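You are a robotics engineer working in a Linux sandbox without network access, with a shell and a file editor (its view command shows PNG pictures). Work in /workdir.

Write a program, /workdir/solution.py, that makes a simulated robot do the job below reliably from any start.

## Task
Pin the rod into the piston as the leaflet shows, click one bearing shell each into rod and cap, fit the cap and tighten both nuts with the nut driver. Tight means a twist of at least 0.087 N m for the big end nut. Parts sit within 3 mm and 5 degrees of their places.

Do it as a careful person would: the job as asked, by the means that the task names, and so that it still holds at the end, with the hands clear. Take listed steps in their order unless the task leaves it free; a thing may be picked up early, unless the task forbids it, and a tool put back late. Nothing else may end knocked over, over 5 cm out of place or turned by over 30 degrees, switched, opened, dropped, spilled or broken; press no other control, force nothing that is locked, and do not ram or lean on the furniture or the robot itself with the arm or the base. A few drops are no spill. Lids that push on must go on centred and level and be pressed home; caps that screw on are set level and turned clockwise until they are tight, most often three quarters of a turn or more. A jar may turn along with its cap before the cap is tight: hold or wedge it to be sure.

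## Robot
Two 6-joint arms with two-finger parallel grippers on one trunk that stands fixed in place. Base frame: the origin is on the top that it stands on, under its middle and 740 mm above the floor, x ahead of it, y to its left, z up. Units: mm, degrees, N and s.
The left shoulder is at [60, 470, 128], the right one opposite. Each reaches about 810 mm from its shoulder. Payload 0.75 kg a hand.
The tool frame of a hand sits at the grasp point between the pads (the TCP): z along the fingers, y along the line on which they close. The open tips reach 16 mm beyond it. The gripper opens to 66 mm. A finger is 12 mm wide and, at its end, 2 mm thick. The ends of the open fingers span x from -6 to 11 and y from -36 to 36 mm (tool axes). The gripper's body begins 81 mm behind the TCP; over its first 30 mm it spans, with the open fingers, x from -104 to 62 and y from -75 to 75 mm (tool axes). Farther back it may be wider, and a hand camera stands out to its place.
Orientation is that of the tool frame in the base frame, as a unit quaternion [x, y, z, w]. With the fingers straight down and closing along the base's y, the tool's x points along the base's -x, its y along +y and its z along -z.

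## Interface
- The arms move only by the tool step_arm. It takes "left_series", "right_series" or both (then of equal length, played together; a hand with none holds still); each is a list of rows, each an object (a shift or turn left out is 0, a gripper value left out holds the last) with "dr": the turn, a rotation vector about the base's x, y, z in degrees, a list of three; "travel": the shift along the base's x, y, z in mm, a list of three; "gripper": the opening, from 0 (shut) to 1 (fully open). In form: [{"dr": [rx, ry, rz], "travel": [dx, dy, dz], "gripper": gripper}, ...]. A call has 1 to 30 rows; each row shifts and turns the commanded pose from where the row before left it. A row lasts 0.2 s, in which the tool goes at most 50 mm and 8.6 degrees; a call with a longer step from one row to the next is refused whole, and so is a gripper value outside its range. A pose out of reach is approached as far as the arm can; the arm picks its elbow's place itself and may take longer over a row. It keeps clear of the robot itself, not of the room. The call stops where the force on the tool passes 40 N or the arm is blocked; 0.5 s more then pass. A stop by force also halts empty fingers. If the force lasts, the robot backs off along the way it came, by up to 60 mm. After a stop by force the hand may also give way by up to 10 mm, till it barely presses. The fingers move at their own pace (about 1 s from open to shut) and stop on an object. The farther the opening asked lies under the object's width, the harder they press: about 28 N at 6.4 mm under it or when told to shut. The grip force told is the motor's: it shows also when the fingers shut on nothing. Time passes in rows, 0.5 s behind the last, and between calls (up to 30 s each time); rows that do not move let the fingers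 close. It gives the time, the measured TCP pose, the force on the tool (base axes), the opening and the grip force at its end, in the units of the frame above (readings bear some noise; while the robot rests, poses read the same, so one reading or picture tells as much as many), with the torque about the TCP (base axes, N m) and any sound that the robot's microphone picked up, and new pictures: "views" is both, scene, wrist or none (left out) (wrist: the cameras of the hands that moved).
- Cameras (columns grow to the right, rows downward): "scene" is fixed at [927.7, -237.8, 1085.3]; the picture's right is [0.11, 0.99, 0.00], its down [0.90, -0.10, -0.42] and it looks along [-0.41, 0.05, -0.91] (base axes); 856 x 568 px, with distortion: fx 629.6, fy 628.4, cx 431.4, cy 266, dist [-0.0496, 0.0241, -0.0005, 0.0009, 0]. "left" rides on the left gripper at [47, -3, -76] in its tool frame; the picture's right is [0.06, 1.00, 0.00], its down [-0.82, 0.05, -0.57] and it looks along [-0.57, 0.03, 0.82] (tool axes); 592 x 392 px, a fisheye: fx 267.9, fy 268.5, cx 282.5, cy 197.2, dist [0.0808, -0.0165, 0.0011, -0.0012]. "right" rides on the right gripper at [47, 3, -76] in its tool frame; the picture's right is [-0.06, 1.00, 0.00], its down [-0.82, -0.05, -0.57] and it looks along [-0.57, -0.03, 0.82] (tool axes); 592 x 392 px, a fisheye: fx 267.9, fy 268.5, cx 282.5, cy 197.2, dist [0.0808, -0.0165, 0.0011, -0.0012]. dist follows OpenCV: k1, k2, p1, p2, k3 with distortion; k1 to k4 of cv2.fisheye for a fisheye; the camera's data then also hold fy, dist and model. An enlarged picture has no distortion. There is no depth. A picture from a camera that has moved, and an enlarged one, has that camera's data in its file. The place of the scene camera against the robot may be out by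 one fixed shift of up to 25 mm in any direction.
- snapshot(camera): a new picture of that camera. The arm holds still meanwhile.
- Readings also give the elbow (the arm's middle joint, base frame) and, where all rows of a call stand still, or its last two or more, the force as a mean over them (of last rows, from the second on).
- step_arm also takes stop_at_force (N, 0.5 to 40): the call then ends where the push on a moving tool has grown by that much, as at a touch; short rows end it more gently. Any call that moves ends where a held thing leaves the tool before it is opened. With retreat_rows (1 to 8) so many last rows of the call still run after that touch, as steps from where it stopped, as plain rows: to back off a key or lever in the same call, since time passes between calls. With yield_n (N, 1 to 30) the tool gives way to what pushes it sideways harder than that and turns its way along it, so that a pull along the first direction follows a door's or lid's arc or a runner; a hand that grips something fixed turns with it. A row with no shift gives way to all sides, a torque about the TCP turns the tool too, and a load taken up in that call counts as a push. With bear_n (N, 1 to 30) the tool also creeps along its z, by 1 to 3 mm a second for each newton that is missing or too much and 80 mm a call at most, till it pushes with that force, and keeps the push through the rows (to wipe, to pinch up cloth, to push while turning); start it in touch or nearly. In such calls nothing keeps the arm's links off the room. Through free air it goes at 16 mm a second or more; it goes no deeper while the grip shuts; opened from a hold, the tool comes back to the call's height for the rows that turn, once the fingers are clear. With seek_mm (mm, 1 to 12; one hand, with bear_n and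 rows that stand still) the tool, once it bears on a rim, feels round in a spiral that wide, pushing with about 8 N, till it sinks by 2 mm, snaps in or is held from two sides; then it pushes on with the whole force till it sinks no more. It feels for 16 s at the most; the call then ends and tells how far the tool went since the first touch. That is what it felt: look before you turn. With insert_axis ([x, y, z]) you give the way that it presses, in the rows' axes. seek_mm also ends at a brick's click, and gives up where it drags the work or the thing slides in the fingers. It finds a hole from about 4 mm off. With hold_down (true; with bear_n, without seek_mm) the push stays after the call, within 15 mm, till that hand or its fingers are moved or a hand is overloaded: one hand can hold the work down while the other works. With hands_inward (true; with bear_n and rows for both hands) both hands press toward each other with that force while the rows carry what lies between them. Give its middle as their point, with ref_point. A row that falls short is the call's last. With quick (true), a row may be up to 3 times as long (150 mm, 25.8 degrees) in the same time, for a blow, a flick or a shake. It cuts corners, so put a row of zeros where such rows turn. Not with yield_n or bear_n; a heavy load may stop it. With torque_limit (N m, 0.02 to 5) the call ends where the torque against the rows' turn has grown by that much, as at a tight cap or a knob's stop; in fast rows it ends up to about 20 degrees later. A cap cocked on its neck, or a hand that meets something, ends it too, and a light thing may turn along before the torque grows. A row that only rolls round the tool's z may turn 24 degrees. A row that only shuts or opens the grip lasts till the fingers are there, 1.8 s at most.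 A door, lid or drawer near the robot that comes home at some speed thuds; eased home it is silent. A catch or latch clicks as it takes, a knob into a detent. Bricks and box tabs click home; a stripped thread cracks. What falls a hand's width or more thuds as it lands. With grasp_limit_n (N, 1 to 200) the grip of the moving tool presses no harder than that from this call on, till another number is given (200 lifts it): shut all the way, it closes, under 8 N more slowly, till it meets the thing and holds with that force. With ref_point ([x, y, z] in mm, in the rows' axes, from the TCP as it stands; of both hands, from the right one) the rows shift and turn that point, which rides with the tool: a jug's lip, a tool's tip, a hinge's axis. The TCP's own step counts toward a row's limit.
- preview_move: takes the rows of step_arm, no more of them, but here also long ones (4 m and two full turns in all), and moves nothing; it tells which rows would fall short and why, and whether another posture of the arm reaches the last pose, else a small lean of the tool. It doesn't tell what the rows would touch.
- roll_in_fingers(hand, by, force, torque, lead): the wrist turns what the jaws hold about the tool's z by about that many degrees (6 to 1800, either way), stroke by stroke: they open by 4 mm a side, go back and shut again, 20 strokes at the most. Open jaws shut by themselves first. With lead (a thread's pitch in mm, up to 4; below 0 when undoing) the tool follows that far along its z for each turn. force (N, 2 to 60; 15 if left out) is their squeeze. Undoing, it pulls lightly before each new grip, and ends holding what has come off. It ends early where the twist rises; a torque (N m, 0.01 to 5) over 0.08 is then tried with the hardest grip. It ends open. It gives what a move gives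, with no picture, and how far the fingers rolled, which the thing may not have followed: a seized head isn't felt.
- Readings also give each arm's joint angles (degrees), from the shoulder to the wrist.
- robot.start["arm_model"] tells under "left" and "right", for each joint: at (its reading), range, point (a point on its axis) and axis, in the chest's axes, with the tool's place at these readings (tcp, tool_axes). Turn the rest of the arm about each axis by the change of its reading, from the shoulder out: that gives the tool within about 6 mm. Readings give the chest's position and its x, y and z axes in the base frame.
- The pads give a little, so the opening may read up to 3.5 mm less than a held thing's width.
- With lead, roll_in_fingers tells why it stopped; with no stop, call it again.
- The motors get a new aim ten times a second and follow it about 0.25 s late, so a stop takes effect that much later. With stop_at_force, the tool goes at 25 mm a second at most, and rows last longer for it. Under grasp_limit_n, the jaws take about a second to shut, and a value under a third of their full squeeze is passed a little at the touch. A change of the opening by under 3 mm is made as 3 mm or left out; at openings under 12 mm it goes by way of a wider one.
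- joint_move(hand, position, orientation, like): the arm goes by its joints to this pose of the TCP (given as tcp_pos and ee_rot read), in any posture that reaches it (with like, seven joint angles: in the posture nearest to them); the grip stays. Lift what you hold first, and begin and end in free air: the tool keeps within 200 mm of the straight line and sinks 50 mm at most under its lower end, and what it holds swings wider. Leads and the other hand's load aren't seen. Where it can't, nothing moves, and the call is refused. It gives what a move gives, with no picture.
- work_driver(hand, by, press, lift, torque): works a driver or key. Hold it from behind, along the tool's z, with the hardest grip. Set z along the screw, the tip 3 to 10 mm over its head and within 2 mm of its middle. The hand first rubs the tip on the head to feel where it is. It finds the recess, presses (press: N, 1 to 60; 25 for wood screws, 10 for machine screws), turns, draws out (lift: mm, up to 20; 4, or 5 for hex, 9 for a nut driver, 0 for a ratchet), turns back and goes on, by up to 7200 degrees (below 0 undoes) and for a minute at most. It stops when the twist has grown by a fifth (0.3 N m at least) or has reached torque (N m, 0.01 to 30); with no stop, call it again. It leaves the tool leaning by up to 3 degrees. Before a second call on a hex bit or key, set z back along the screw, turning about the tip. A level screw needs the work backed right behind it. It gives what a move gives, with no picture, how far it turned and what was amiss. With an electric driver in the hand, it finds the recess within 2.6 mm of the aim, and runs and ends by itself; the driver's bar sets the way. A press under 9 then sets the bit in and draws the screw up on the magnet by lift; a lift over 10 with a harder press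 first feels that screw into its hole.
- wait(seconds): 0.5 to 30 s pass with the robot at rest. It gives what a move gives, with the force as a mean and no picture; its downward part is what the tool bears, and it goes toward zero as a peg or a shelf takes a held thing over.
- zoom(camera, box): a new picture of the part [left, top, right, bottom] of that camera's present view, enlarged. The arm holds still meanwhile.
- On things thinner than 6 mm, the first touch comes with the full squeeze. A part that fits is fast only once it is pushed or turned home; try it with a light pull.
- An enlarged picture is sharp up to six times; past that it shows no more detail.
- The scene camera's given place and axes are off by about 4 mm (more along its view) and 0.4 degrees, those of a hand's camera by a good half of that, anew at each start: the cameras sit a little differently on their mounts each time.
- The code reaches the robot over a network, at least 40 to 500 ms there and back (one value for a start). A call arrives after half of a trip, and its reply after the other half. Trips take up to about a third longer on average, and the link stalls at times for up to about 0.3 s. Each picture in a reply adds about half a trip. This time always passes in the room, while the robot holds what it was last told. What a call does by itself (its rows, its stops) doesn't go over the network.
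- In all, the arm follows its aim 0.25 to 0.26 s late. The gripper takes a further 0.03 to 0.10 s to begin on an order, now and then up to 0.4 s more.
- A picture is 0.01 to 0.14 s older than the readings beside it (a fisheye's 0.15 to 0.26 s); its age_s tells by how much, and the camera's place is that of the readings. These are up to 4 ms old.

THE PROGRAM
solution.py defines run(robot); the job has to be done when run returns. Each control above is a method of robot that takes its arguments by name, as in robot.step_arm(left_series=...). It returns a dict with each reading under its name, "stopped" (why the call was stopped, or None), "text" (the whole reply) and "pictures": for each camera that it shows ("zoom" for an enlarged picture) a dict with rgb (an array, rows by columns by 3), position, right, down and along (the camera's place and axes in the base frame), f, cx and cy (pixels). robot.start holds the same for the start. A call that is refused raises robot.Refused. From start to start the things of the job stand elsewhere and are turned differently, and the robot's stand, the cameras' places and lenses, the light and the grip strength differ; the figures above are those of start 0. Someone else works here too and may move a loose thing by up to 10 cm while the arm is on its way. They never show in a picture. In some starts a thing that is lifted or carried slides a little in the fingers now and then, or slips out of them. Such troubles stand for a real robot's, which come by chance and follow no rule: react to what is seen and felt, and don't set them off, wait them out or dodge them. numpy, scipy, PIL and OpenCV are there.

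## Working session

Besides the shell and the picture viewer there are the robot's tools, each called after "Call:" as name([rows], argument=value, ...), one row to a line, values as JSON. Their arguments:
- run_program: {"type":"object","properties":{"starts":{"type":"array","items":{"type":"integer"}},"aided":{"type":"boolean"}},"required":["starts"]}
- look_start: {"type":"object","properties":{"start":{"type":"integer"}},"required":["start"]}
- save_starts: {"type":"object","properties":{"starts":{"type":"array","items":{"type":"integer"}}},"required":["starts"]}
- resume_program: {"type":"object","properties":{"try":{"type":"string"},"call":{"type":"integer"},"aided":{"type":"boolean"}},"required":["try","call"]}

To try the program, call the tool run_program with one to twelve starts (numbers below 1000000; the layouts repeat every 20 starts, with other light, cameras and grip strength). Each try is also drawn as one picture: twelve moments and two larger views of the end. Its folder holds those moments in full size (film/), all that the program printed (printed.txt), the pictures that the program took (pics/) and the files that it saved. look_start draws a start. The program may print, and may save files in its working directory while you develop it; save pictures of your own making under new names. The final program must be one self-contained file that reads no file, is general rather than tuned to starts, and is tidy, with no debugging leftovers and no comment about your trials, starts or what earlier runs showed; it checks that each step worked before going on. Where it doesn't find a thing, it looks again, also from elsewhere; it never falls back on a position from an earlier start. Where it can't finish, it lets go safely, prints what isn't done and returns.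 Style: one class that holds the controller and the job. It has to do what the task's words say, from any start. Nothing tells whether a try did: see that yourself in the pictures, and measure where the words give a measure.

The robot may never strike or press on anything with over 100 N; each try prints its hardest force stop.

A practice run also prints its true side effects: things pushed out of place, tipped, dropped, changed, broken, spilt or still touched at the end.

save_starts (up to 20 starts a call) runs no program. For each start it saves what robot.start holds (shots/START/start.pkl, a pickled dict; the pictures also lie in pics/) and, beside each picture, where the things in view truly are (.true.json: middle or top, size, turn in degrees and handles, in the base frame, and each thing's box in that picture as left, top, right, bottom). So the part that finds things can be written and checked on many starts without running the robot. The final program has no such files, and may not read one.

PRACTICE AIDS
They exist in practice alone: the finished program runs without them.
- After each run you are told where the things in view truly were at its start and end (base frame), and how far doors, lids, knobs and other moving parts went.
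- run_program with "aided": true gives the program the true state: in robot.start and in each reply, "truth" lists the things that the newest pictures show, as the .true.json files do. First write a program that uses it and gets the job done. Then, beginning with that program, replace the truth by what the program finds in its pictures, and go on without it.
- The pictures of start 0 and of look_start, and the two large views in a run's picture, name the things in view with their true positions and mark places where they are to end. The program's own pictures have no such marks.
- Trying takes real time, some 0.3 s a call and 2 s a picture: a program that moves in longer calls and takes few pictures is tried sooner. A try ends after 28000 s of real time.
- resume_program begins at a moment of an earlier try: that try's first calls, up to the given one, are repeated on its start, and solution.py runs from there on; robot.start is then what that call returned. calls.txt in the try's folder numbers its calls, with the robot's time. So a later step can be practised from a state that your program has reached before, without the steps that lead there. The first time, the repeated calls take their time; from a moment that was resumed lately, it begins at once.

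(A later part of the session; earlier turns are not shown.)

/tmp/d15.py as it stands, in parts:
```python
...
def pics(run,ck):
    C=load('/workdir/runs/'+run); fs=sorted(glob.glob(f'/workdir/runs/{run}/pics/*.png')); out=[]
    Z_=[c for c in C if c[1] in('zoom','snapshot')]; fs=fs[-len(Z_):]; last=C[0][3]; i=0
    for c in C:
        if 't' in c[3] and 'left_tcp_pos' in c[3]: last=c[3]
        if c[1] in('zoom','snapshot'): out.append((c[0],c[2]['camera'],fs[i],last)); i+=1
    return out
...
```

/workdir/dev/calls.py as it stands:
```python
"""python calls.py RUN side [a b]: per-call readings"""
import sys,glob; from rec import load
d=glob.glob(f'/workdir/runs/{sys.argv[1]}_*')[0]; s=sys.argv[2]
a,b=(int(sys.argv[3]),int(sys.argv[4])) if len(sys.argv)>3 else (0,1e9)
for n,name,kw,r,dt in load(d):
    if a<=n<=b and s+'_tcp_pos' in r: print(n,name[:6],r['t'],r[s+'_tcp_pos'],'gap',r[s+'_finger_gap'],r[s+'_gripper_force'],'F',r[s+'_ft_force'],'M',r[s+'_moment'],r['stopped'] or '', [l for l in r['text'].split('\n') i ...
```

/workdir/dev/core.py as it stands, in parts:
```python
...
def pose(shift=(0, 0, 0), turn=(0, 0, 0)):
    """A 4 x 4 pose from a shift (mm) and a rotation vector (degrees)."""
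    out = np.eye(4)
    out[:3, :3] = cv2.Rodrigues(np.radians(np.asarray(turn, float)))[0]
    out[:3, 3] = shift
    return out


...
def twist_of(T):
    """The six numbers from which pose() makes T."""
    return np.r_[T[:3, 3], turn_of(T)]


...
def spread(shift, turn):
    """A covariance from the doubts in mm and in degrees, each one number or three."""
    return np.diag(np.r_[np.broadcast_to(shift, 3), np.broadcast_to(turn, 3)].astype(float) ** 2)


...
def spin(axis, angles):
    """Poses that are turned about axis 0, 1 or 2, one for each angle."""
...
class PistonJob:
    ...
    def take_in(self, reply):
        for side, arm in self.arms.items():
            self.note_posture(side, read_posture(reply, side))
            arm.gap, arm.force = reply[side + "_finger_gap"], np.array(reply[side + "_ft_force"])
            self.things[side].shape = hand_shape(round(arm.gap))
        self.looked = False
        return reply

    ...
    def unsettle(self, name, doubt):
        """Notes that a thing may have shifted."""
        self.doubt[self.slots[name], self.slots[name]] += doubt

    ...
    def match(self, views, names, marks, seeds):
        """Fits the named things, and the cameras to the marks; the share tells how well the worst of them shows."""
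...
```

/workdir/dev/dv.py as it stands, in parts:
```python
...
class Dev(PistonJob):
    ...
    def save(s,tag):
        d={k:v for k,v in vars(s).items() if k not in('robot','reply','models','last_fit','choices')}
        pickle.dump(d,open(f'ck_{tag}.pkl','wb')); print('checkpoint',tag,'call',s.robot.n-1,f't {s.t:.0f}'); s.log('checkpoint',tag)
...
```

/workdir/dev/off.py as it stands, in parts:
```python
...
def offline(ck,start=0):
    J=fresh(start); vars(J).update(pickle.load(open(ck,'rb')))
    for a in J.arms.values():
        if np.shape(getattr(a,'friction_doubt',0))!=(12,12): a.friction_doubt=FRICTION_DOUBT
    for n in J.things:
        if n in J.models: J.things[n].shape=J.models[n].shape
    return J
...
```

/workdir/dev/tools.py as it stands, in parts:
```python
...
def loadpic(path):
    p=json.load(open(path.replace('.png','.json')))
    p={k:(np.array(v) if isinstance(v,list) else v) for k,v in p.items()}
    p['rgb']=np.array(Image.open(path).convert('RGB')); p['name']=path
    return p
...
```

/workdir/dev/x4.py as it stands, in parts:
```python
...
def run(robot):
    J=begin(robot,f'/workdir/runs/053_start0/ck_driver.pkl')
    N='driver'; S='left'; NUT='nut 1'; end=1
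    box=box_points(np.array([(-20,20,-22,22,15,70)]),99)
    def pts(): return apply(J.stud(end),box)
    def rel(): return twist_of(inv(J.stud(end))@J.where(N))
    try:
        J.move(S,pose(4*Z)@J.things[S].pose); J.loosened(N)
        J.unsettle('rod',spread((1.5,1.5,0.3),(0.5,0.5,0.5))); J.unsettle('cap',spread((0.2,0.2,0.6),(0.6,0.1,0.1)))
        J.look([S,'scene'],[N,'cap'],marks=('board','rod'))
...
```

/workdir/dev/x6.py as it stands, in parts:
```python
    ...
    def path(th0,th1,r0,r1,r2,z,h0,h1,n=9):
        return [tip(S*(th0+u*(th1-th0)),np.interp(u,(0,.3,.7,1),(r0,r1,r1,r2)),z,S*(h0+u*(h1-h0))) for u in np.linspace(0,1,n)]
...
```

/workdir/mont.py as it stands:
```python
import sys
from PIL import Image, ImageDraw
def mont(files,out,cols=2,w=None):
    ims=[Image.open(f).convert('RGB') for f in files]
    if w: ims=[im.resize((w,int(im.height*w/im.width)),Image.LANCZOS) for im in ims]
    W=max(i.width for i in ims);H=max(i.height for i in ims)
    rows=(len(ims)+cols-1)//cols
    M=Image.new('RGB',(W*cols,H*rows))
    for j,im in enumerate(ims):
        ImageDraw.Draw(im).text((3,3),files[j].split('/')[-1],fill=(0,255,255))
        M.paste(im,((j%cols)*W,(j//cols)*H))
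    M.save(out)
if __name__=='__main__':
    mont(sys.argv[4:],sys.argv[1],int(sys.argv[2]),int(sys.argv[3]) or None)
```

```bash
cd /workdir; cut -c1-200 runs/054_start0/log.txt | grep -v "^\[[0-9]* t[0-9]*\]       " | head -120
```

```text
[496 t849] look left scene ok driver:0.78/262 rod:0.82/165 board:0.89/657 cap:0.94/355 0.2s
[498 t849] rediscover nut 1 True [ -0.27   0.     0.9    0.03   0.06 -49.92] 0.2s
[498 t849] nut [-0.21 30.99 25.19 -0.   -0.02 -1.22] rod [  1.44  -0.63 165.74   0.28   0.59  -0.13] cap [ -0.23  -0.18   0.8    0.13   0.37 179.9 ]
[498 t849] yaw 79.6234958802846 88.77611944043363
[501 t853] look left scene ok board:0.93/589 rod:0.83/180 cap:0.96/356 driver:0.80/265 nut 1:0.54/45 0.2s
[501 t853] driver offset [-0.29  0.88  3.61  0.13 -0.14  0.15]
[505 t860] settle left 0.16 in 4
[506 t862] advance driver to [  1.87  30.13 196.59] short 1.9 off [ 0.65 -0.7   1.94 -0.1   0.08  0.29]
[508 t862] look left scene ok board:0.92/586 rod:0.80/176 cap:0.96/405 driver:0.81/275 nut 1:0.30/17 0.2s
[508 t862] driver offset [ 0.35 -0.41 -2.42 -0.09 -0.    0.44]
[509 t864] advance driver to [  1.81  30.14 191.17] short 6.8 off [ 1.23 -0.61  6.78 -0.6   0.1   0.17]
[511 t864] look left scene ok board:0.92/579 rod:0.83/184 cap:0.97/410 driver:0.79/267 nut 1:0.33/19 0.2s
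[511 t864] driver offset [ 0.21 -0.48 -2.44 -0.54 -0.44  0.43]
[511 t864] checkpoint seated
[513 t868] SOUND heard: thud 'thud'
[513 t868] fingers left 44 -> 43.8 force 0.0
[516 t869] look left scene FAIL driver:0.24/93 rod:0.83/196 board:0.93/601 cap:0.96/412 1.4s
[516 t869] look left scene FAIL driver:0.26/89 rod:0.84/197 board:0.93/601 cap:0.96/410 1.8s
[516 t869] free driver [ 0.49  0.2  31.5  -0.09 -0.77 89.21] rod [  1.73   0.3  166.58]
[516 t869] arc 100.0 tilt 60 head 10 x [-0.49 -0.09 -0.87] at [-4. -1. 61.]
[517 t881] travel left tilt 60 head -81 x [-0.1   0.49 -0.86] at [ -4.  66. 275.] 0.2s
[519 t881] look left scene FAIL driver:0.22/86 rod:0.76/229 board:0.90/1047 cap:0.91/493 1.9s
[519 t881] look left scene FAIL driver:0.26/93 rod:0.74/224 board:0.90/1031 cap:0.92/497 2.3s
[519 t881] near driver [ 0.49  0.2  31.5  -0.09 -0.77 89.21] rod [  1.73   0.3  166.58]
[524 t890] look left scene FAIL driver:0.29/101 rod:0.74/215 board:0.92/938 cap:0.87/445 2.3s
[524 t890] look left scene FAIL driver:0.31/106 rod:0.74/216 board:0.92/939 cap:0.88/450 2.7s
[524 t890] at driver [ 0.49  0.2  31.5  -0.09 -0.77 89.21] rod [  1.73   0.3  166.58]
[525 t902]    stroke -90 8 gap 0.0 gf 0.1 M [-0.07, 0.06, -0.12] F [-9.2, 13.1, -3.5] t 901.5
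[528 t905] look left scene FAIL driver:0.25/100 rod:0.74/217 board:0.91/947 cap:0.87/451 3.0s
[528 t905] look left scene FAIL driver:0.26/103 rod:0.74/219 board:0.91/944 cap:0.87/452 3.2s
[528 t905] undone driver [ -0.     0.    31.75   0.     0.   179.21] rod [  1.73   0.3  166.58]
[529 t918]    stroke -90 8 gap 0.0 gf 22.0 M [-0.12, 0.06, -0.1] F [-9.3, 12.3, -4.3] t 917.8
[531 t927]    stroke -90 8 gap 0.0 gf 4.2 M [-0.12, 0.04, -0.11] F [-8.0, 12.4, -3.8] t 926.7
[533 t936]    stroke -90 8 gap 0.0 gf 10.8 M [-0.17, 0.01, -0.18] F [-9.9, 14.6, -3.1] t 935.6
[535 t944]    stroke -90 8 gap 0.0 gf 0.1 M [-0.13, 0.05, -0.15] F [-8.5, 12.3, -4.0] t 944.4
[538 t948] look left scene FAIL driver:0.27/97 rod:0.74/217 board:0.92/945 cap:0.89/463 2.8s
[538 t948] look left scene FAIL driver:0.26/93 rod:0.74/218 board:0.92/944 cap:0.89/462 2.8s
[538 t948] undone driver [ -0.     0.    32.75   0.     0.   179.21] rod [  1.73   0.3  166.58]
[539 t960]    stroke -90 8 gap 0.0 gf 0.4 M [-0.04, 0.17, 0.1] F [1.6, -3.7, 2.6] t 960.4
[541 t969]    stroke -90 8 gap 0.0 gf 0.0 M [-0.13, 0.0, -0.14] F [-8.4, 14.2, -5.0] t 969.2
[543 t978]    stroke -90 8 gap 0.0 gf 4.2 M [-0.1, 0.06, -0.13] F [-8.7, 13.7, -4.2] t 977.9
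[545 t987]    stroke -90 8 gap 0.0 gf 2.3 M [-0.14, 0.04, -0.16] F [-8.3, 13.0, -3.4] t 986.8
[548 t990] look left scene FAIL driver:0.20/68 rod:0.77/225 board:0.90/948 cap:0.87/442 2.7s
[548 t990] look left scene FAIL driver:0.28/97 rod:0.77/226 board:0.90/948 cap:0.87/438 2.7s
[548 t990] undone driver [ -0.     0.    33.75   0.     0.   179.21] rod [  1.73   0.3  166.58]
[550 t1001] checkpoint raised
[551 t1006]    stroke 90 8 gap 0.0 gf 8.5 M [0.05, -0.14, 0.16] F [-12.0, 6.0, -3.2] t 1006.0
[553 t1015]    stroke 90 8 gap 0.0 gf 21.4 M [0.07, -0.18, 0.17] F [-12.7, 6.0, -3.5] t 1014.8
[555 t1023]    stroke 90 8 gap 0.0 gf 4.1 M [0.05, -0.13, 0.07] F [-12.4, 5.6, -3.0] t 1023.4
[557 t1032]    stroke 90 8 gap 0.0 gf 2.8 M [0.02, -0.14, 0.14] F [-13.0, 5.5, -2.6] t 1032.0
[559 t1041]    stroke 90 8 gap 0.0 gf 5.2 M [0.02, -0.1, 0.09] F [-12.1, 6.6, -3.5] t 1040.8
[561 t1050]    stroke 90 8 gap 0.0 gf 0.2 M [0.02, -0.14, 0.19] F [-13.6, 6.6, -3.9] t 1050.1
[563 t1059]    stroke 90 8 gap 0.0 gf 4.2 M [0.03, -0.15, 0.12] F [-13.0, 6.8, -2.3] t 1059.0
[566 t1062] look left scene FAIL driver:0.29/109 rod:0.86/202 board:0.93/606 cap:0.96/532 2.3s
[566 t1062] look left scene FAIL driver:0.28/103 rod:0.86/204 board:0.93/606 cap:0.96/530 2.3s
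[566 t1062] down driver [ -0.     0.    32.     0.    -0.   -90.79] rod [  1.73   0.3  166.58]
[567 t1074]    stroke 90 8 gap 0.0 gf 9.0 M [0.06, -0.15, 0.14] F [-12.5, 5.6, -3.1] t 1073.7
[570 t1077] look left scene FAIL driver:0.25/96 rod:0.87/208 board:0.92/597 cap:0.96/530 2.4s
[570 t1077] look left scene FAIL driver:0.31/106 rod:0.86/204 board:0.92/596 cap:0.96/530 2.4s
[570 t1077] one driver [ -0.     0.    31.75   0.     0.   179.21] rod [  1.73   0.3  166.58]
[571 t1089]    stroke 90 8 gap 0.0 gf 2.3 M [0.04, -0.11, 0.14] F [-12.5, 6.7, -4.3] t 1088.8
[574 t1092] look left scene FAIL driver:0.29/100 rod:0.87/207 board:0.92/592 cap:0.95/503 2.4s
[574 t1092] look left scene FAIL driver:0.29/95 rod:0.87/211 board:0.92/594 cap:0.95/506 2.6s
[574 t1092] one driver [-0.    0.   31.5  -0.   -0.   89.21] rod [  1.73   0.3  166.58]
[575 t1104]    stroke 90 8 gap 0.0 gf 10.4 M [0.03, -0.16, 0.15] F [-12.8, 6.0, -3.5] t 1103.8
[578 t1107] look left scene FAIL driver:0.28/97 rod:0.86/204 board:0.93/601 cap:0.96/531 2.3s
[578 t1107] look left scene FAIL driver:0.29/99 rod:0.86/204 board:0.93/601 cap:0.96/531 2.1s
[578 t1107] one driver [-0.    0.   31.25 -0.    0.   -0.79] rod [  1.73   0.3  166.58]
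[579 t1118]    stroke 90 8 gap 0.0 gf 9.5 M [0.07, -0.11, 0.12] F [-12.3, 7.4, -4.0] t 1118.3
[582 t1122] look left scene FAIL driver:0.26/108 rod:0.87/206 board:0.93/599 cap:0.96/529 2.5s
[582 t1122] look left scene FAIL driver:0.27/95 rod:0.87/206 board:0.93/592 cap:0.96/530 2.4s
[582 t1122] one driver [ -0.     0.    31.     0.    -0.   -90.79] rod [  1.73   0.3  166.58]
[583 t1134]    stroke 90 8 gap 0.0 gf 1.2 M [0.03, -0.14, 0.16] F [-13.0, 6.7, -3.5] t 1133.5
[586 t1137] look left scene FAIL driver:0.28/105 rod:0.86/204 board:0.93/594 cap:0.96/519 2.4s
[586 t1137] look left scene FAIL driver:0.27/96 rod:0.86/205 board:0.93/594 cap:0.96/522 2.5s
[586 t1137] one driver [ -0.     0.    30.75   0.     0.   179.21] rod [  1.73   0.3  166.58]
[587 t1148]    stroke 90 8 gap 0.0 gf 0.6 M [0.09, -0.11, 0.08] F [-11.6, 5.5, -5.4] t 1148.3
[590 t1152] look left scene FAIL driver:0.31/110 rod:0.86/205 board:0.93/594 cap:0.96/536 2.3s
[590 t1152] look left scene FAIL driver:0.31/101 rod:0.86/205 board:0.93/596 cap:0.96/537 2.3s
[590 t1152] one driver [-0.    0.   30.5  -0.   -0.   89.21] rod [  1.73   0.3  166.58]
[591 t1163]    stroke 90 8 gap 0.0 gf 2.4 M [0.05, -0.15, 0.1] F [-13.0, 6.9, -3.3] t 1163.0
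[594 t1166] look left scene FAIL driver:0.26/99 rod:0.87/207 board:0.93/605 cap:0.96/535 2.7s
[594 t1166] look left scene FAIL driver:0.28/89 rod:0.86/208 board:0.93/610 cap:0.96/531 2.5s
[594 t1166] one driver [-0.    0.   30.25 -0.    0.   -0.79] rod [  1.73   0.3  166.58]
[594 t1166] checkpoint tight
```

View /workdir/runs/054_start0/film.png

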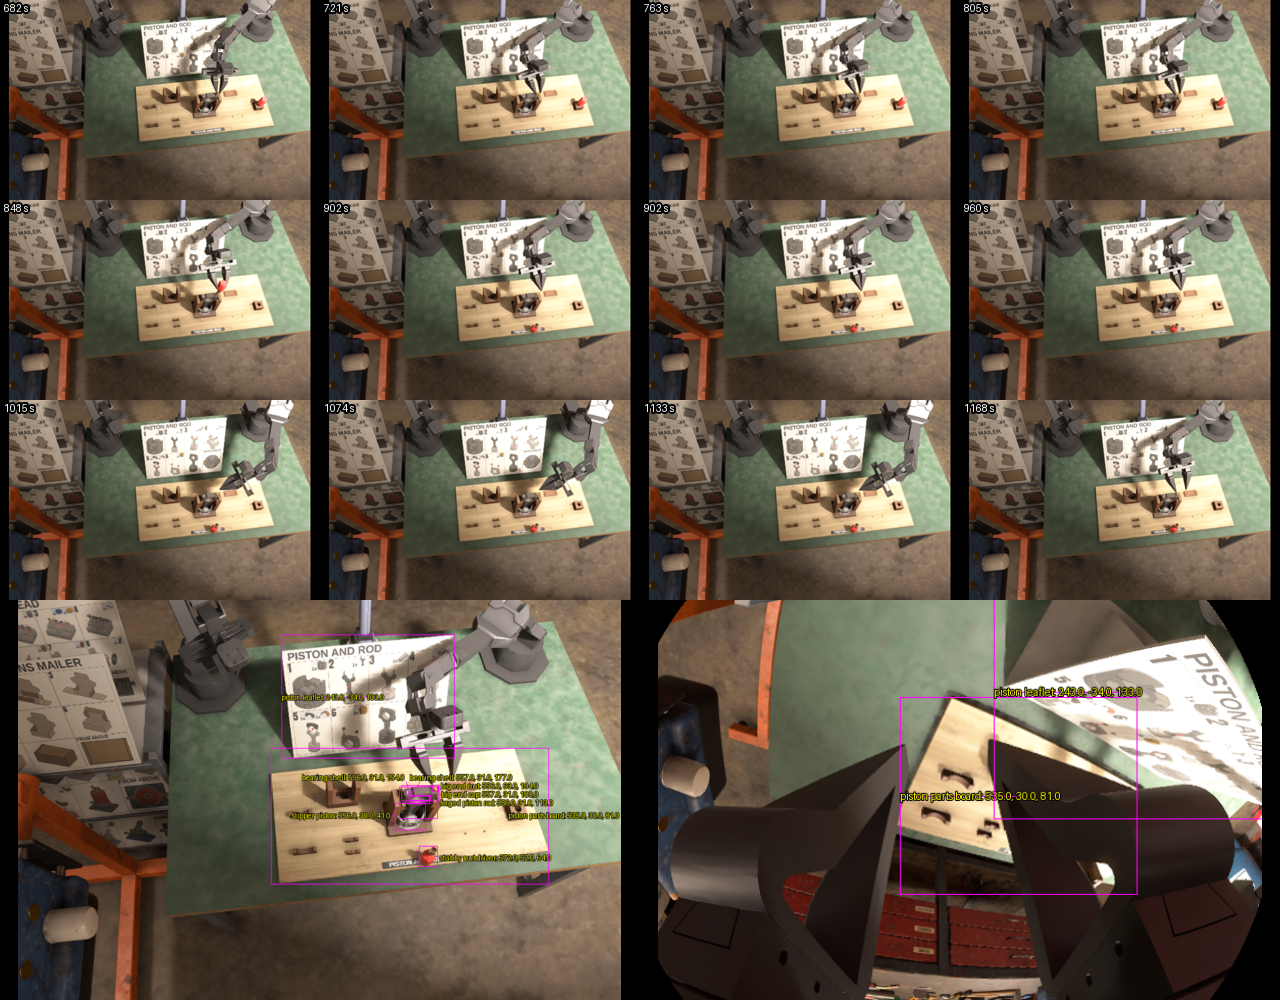

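```bash
cd /workdir; python mont.py pics/m.png 1 1184 runs/054_start0/look_0511_left.jpg runs/054_start0/look_0511_scene.jpg runs/054_start0/look_0498_left_re.jpg; python dev/calls.py 054_start0 left 501 514
```

```text
Traceback (most recent call last):
  File "/workdir/dev/calls.py", line 3, in <module>
    d=glob.glob(f'/workdir/runs/{sys.argv[1]}_*')[0]; s=sys.argv[2]
      ~~~~~~~~~~~~~~~~~~~~~~~~~~~~~~~~~~~~~~~~~~~^^^
IndexError: list index out of range
```

View /workdir/pics/m.png

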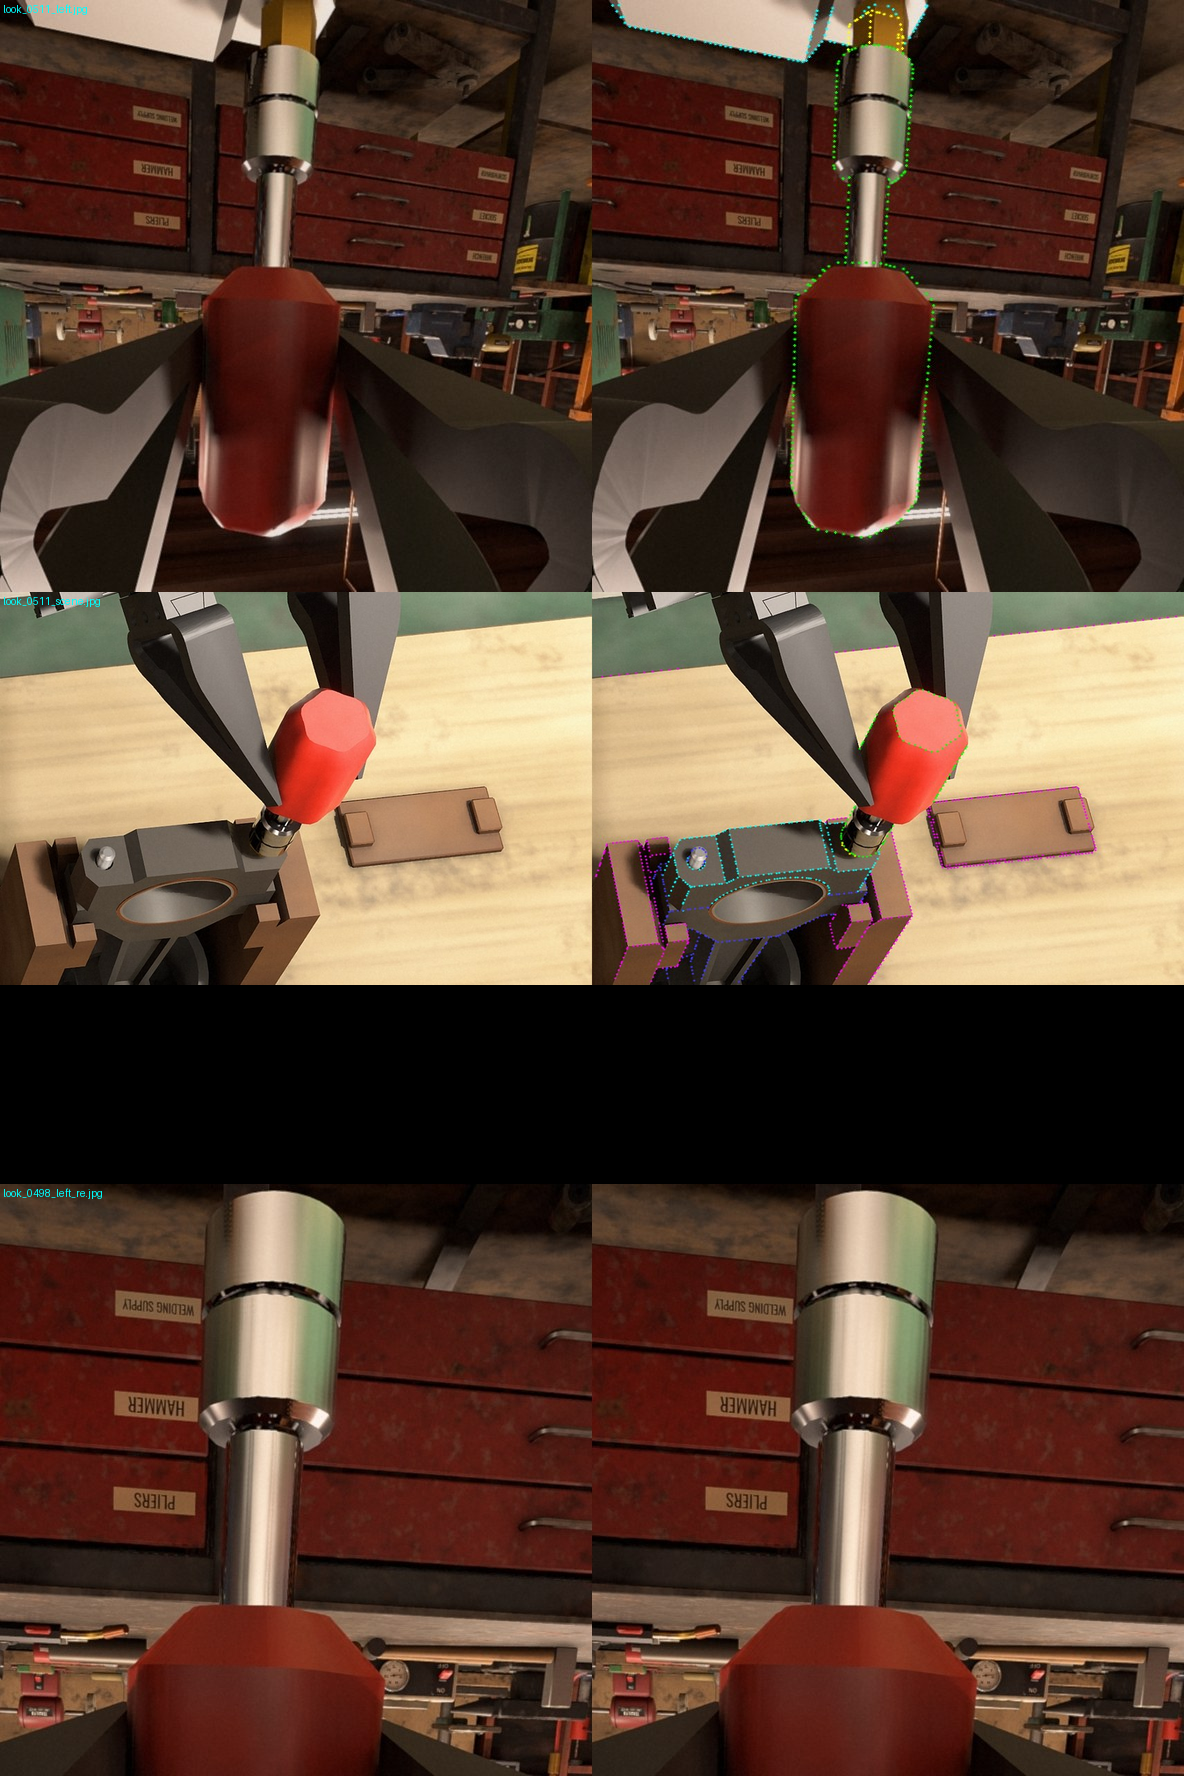

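```bash
cd /workdir; python dev/calls.py 054 left 501 514
```

```text
502 step_a 856.5 [547.3, 50.3, 278.3] gap 30.0 27.5 F [8.1, -12.6, -0.1] M [0.11, 0.01, 0.15]  []
503 step_a 857.8 [547.4, 50.1, 277.0] gap 30.0 27.9 F [12.6, -20.0, 4.1] M [0.01, 0.23, 0.2]  []
504 step_a 859.1 [547.5, 50.3, 280.6] gap 30.0 27.9 F [-9.5, 14.4, -5.0] M [-0.03, -0.2, -0.18]  []
505 step_a 860.4 [547.5, 50.4, 278.2] gap 29.8 28.1 F [12.7, -18.8, 3.6] M [0.05, 0.23, 0.18]  []
506 joint_ 861.5 [547.8, 50.5, 273.7] gap 29.8 27.8 F [9.0, -13.6, 2.5] M [0.0, 0.18, 0.19]  []
509 joint_ 864.2 [547.4, 51.2, 273.3] gap 29.8 27.6 F [10.6, -17.0, 5.4] M [0.06, 0.2, 0.22]  []
512 joint_ 866.8 [547.4, 51.5, 273.3] gap 29.8 27.7 F [-0.5, -1.0, -2.3] M [-0.03, 0.02, -0.1]  []
513 step_a 868.1 [547.4, 51.5, 273.4] gap 43.8 0.0 F [4.0, -7.2, 1.8] M [-0.03, 0.09, 0.01]  ['heard: thud']
514 joint_ 869.4 [513.6, 42.9, 289.7] gap 43.8 0.2 F [5.8, -9.6, 0.4] M [-0.16, 0.06, -0.23]  []
```

```bash
cd /workdir; grep -n "nut" runs/049_start0/log.txt | cut -c1-180 | head -20; cat > /tmp/e2.py <<'E'
import sys; sys.path.insert(0,'/workdir/dev'); sys.path.insert(0,'/tmp')
from d15 import *
J=offline('/workdir/runs/053_start0/ck_nut1.pkl'); J.log=lambda *a:print(*a)
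J.unsettle('rod',spread(1.5,0.7)); 
P=pics('053_start0',0)
for n,cam,f,r in P:
    if n not in (451,457,463,469,472): continue
    J.take_in(r); p=loadpic(f); v=Record(picture=p,carrier=cam+' camera',mount=np.eye(4))
    J.put('cap',spin(0,180)@spin(2,180*(J.things['cap'].pose[0,0]<0)),spread((0.2,0.2,0.7),(0.8,0.3,0.3)),'rod')
    J.unsettle('rod',spread((0.7,0.7,0.2),0.4))
    h={451:29.8,457:28.3,463:26.8,469:25.5,472:24.5}[n]
    for y in (0,15,30,45):
        J.put('nut 1',pose((0,31,h),y*Z),spread((0.15,0.15,0.8),(0.2,0.2,8)),'rod')
        r=J.match([v],['nut 1','cap'],('board','rod'),3)
        print(n,y,round(r.score),{k:(round(a,2),b) for k,(a,b) in r.match.items()},twist_of(r.poses['nut 1']),twist_of(spin(0,180)@r.poses['cap'])[:4])
E
python /tmp/e2.py
```

```text
2:[397 t637] rediscover nut 1 False  0.1s
3:[397 t637] nut 1 [-100.5  236.    15.     0.     0.     0. ]
4:[398 t637] rediscover nut 2 True [ 2.03 -0.45 -0.    0.    0.   -5.94] 0.2s
5:[398 t637] nut 2 [-159.97   78.05   15.      0.      0.     -5.94]
8:[401 t644] look left ok nut 1:0.95/164 board:0.64/78 0.1s
9:[401 t644]       nut 1 [ 3.61 -2.45  0.07 -0.02 -0.01  6.47]
11:[403 t646] look left ok nut 1:0.94/179 board:0.48/51 0.1s
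15:[414 t659] look left ok nut 1:0.91/149 board:0.59/71 0.1s
17:[417 t666] look left scene ok cap:0.83/691 rod:0.86/410 nut 1:0.87/153 board:0.89/993 0.3s
19:[419 t669] look left ok cap:0.77/331 nut 1:0.91/87 board:0.77/159 0.1s
21:[431 t681] look left scene ok cap:0.84/664 nut 1:0.95/158 board:0.86/927 0.1s
451 0 109 {'cap': (0.44, 110), 'board': (0.84, 119), 'nut 1': (0.46, 64), 'rod': (0.28, 22)} [ 0.   30.94 29.67 -0.01 -0.02  3.78] [-0.05 -0.08 -0.09 -0.07]
451 15 97 {'cap': (0.51, 127), 'board': (0.26, 33), 'nut 1': (0.46, 66), 'rod': (0.31, 24)} [ 0.02 30.96 29.69 -0.02  0.02 23.88] [-0.08 -0.12 -0.34  0.11]
451 30 102 {'cap': (0.48, 120), 'board': (0.25, 32), 'nut 1': (0.57, 74), 'rod': (0.29, 23)} [ 0.02 30.96 30.21 -0.01 -0.01 25.2 ] [-0.04 -0.11 -0.52 -0.03]
451 45 100 {'cap': (0.4, 98), 'board': (0.83, 119), 'nut 1': (0.53, 65), 'rod': (0.26, 22)} [ 0.02 30.9  29.79 -0.01  0.   38.31] [-0.01  0.01 -0.14  0.1 ]
457 0 192 {'cap': (0.93, 236), 'board': (0.89, 108), 'nut 1': (0.7, 94), 'rod': (0.9, 60)} [-0.04 31.04 27.92 -0.02 -0.01  0.74] [ 0.12  0.12 -0.44 -0.02]
457 15 188 {'cap': (0.94, 238), 'board': (0.89, 108), 'nut 1': (0.59, 82), 'rod': (0.87, 60)} [-0.02 31.02 28.36 -0.   -0.03  9.95] [ 0.11  0.07 -0.56  0.05]
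457 30 190 {'cap': (0.94, 237), 'board': (0.89, 108), 'nut 1': (0.67, 94), 'rod': (0.87, 60)} [-0.01 31.02 28.38 -0.03 -0.01 32.87] [ 0.11  0.08 -0.54 -0.01]
457 45 199 {'cap': (0.93, 236), 'board': (0.89, 109), 'nut 1': (0.99, 132), 'rod': (0.53, 38)} [-0.07 31.04 27.94 -0.03 -0.04 60.58] [ 0.12  0.13 -0.04  0.23]
463 0 206 {'cap': (0.88, 206), 'board': (0.88, 105), 'nut 1': (0.99, 141), 'rod': (0.94, 62)} [-0.04 31.05 26.48 -0.01 -0.06  2.03] [ 0.1   0.2  -0.22  0.17]
463 15 207 {'cap': (0.92, 223), 'board': (0.88, 105), 'nut 1': (1.0, 141), 'rod': (0.92, 61)} [-0.06 31.06 26.64 -0.01 -0.06  2.04] [ 0.16  0.2  -0.38  0.15]
463 30 176 {'cap': (0.93, 225), 'board': (0.88, 105), 'nut 1': (0.44, 64), 'rod': (0.91, 58)} [ 0.01 31.01 26.34  0.    0.02 29.4 ] [ 0.09  0.18 -0.55 -0.17]
463 45 192 {'cap': (0.92, 220), 'board': (0.88, 105), 'nut 1': (1.0, 137), 'rod': (0.53, 36)} [-0.07 31.04 26.29 -0.04 -0.05 61.83] [ 0.13  0.2  -0.01  0.2 ]
469 0 206 {'cap': (0.96, 220), 'board': (0.91, 107), 'nut 1': (1.0, 143), 'rod': (0.87, 54)} [-0.06 31.08 24.95 -0.01 -0.07  1.7 ] [ 0.22  0.44 -0.29  0.19]
469 15 204 {'cap': (0.97, 222), 'board': (0.91, 107), 'nut 1': (0.99, 141), 'rod': (0.87, 54)} [-0.06 31.08 24.94  0.   -0.07  1.88] [ 0.22  0.44 -0.28  0.2 ]
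469 30 182 {'cap': (0.92, 206), 'board': (0.91, 107), 'nut 1': (0.68, 97), 'rod': (0.87, 52)} [-0.02 31.02 24.74 -0.01 -0.03 31.32] [ 0.12  0.42 -0.11  0.08]
469 45 205 {'cap': (0.91, 209), 'board': (0.91, 107), 'nut 1': (1.0, 140), 'rod': (0.89, 54)} [-0.03 31.08 24.75 -0.04 -0.05 61.84] [ 0.12  0.45 -0.07  0.16]
472 0 205 {'cap': (0.92, 204), 'board': (0.92, 107), 'nut 1': (0.97, 144), 'rod': (0.92, 54)} [-0.03 31.07 24.07  0.   -0.05  0.6 ] [ 0.13  0.43 -0.06  0.1 ]
472 15 203 {'cap': (0.92, 204), 'board': (0.92, 107), 'nut 1': (0.97, 141), 'rod': (0.93, 55)} [-0.03 31.08 24.07  0.01 -0.04  0.79] [ 0.13  0.43 -0.06  0.11]
472 30 182 {'cap': (0.92, 202), 'board': (0.92, 107), 'nut 1': (0.67, 101), 'rod': (0.91, 53)} [-0.01 31.   24.07 -0.02 -0.01 33.26] [ 0.12  0.4  -0.12  0.  ]
472 45 201 {'cap': (0.95, 212), 'board': (0.92, 107), 'nut 1': (0.98, 141), 'rod': (0.88, 53)} [-0.05 31.06 24.27 -0.03 -0.04 60.21] [ 0.23  0.41 -0.29  0.12]
```

```bash
cd /workdir; python - <<'E'
from PIL import Image
ims=[Image.open(f'runs/054_start0/look_{n}_left.jpg') for n in ('0501','0508','0511')]
out=Image.new('RGB',(1200,900))
for k,im in enumerate(ims):
    out.paste(im.crop((190,0,390,100)).resize((600,300),Image.LANCZOS),(0,300*k)); out.paste(im.crop((782,0,982,100)).resize((600,300),Image.LANCZOS),(600,300*k))
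out.save('pics/m.png')
E
```

```text
(no output)
```

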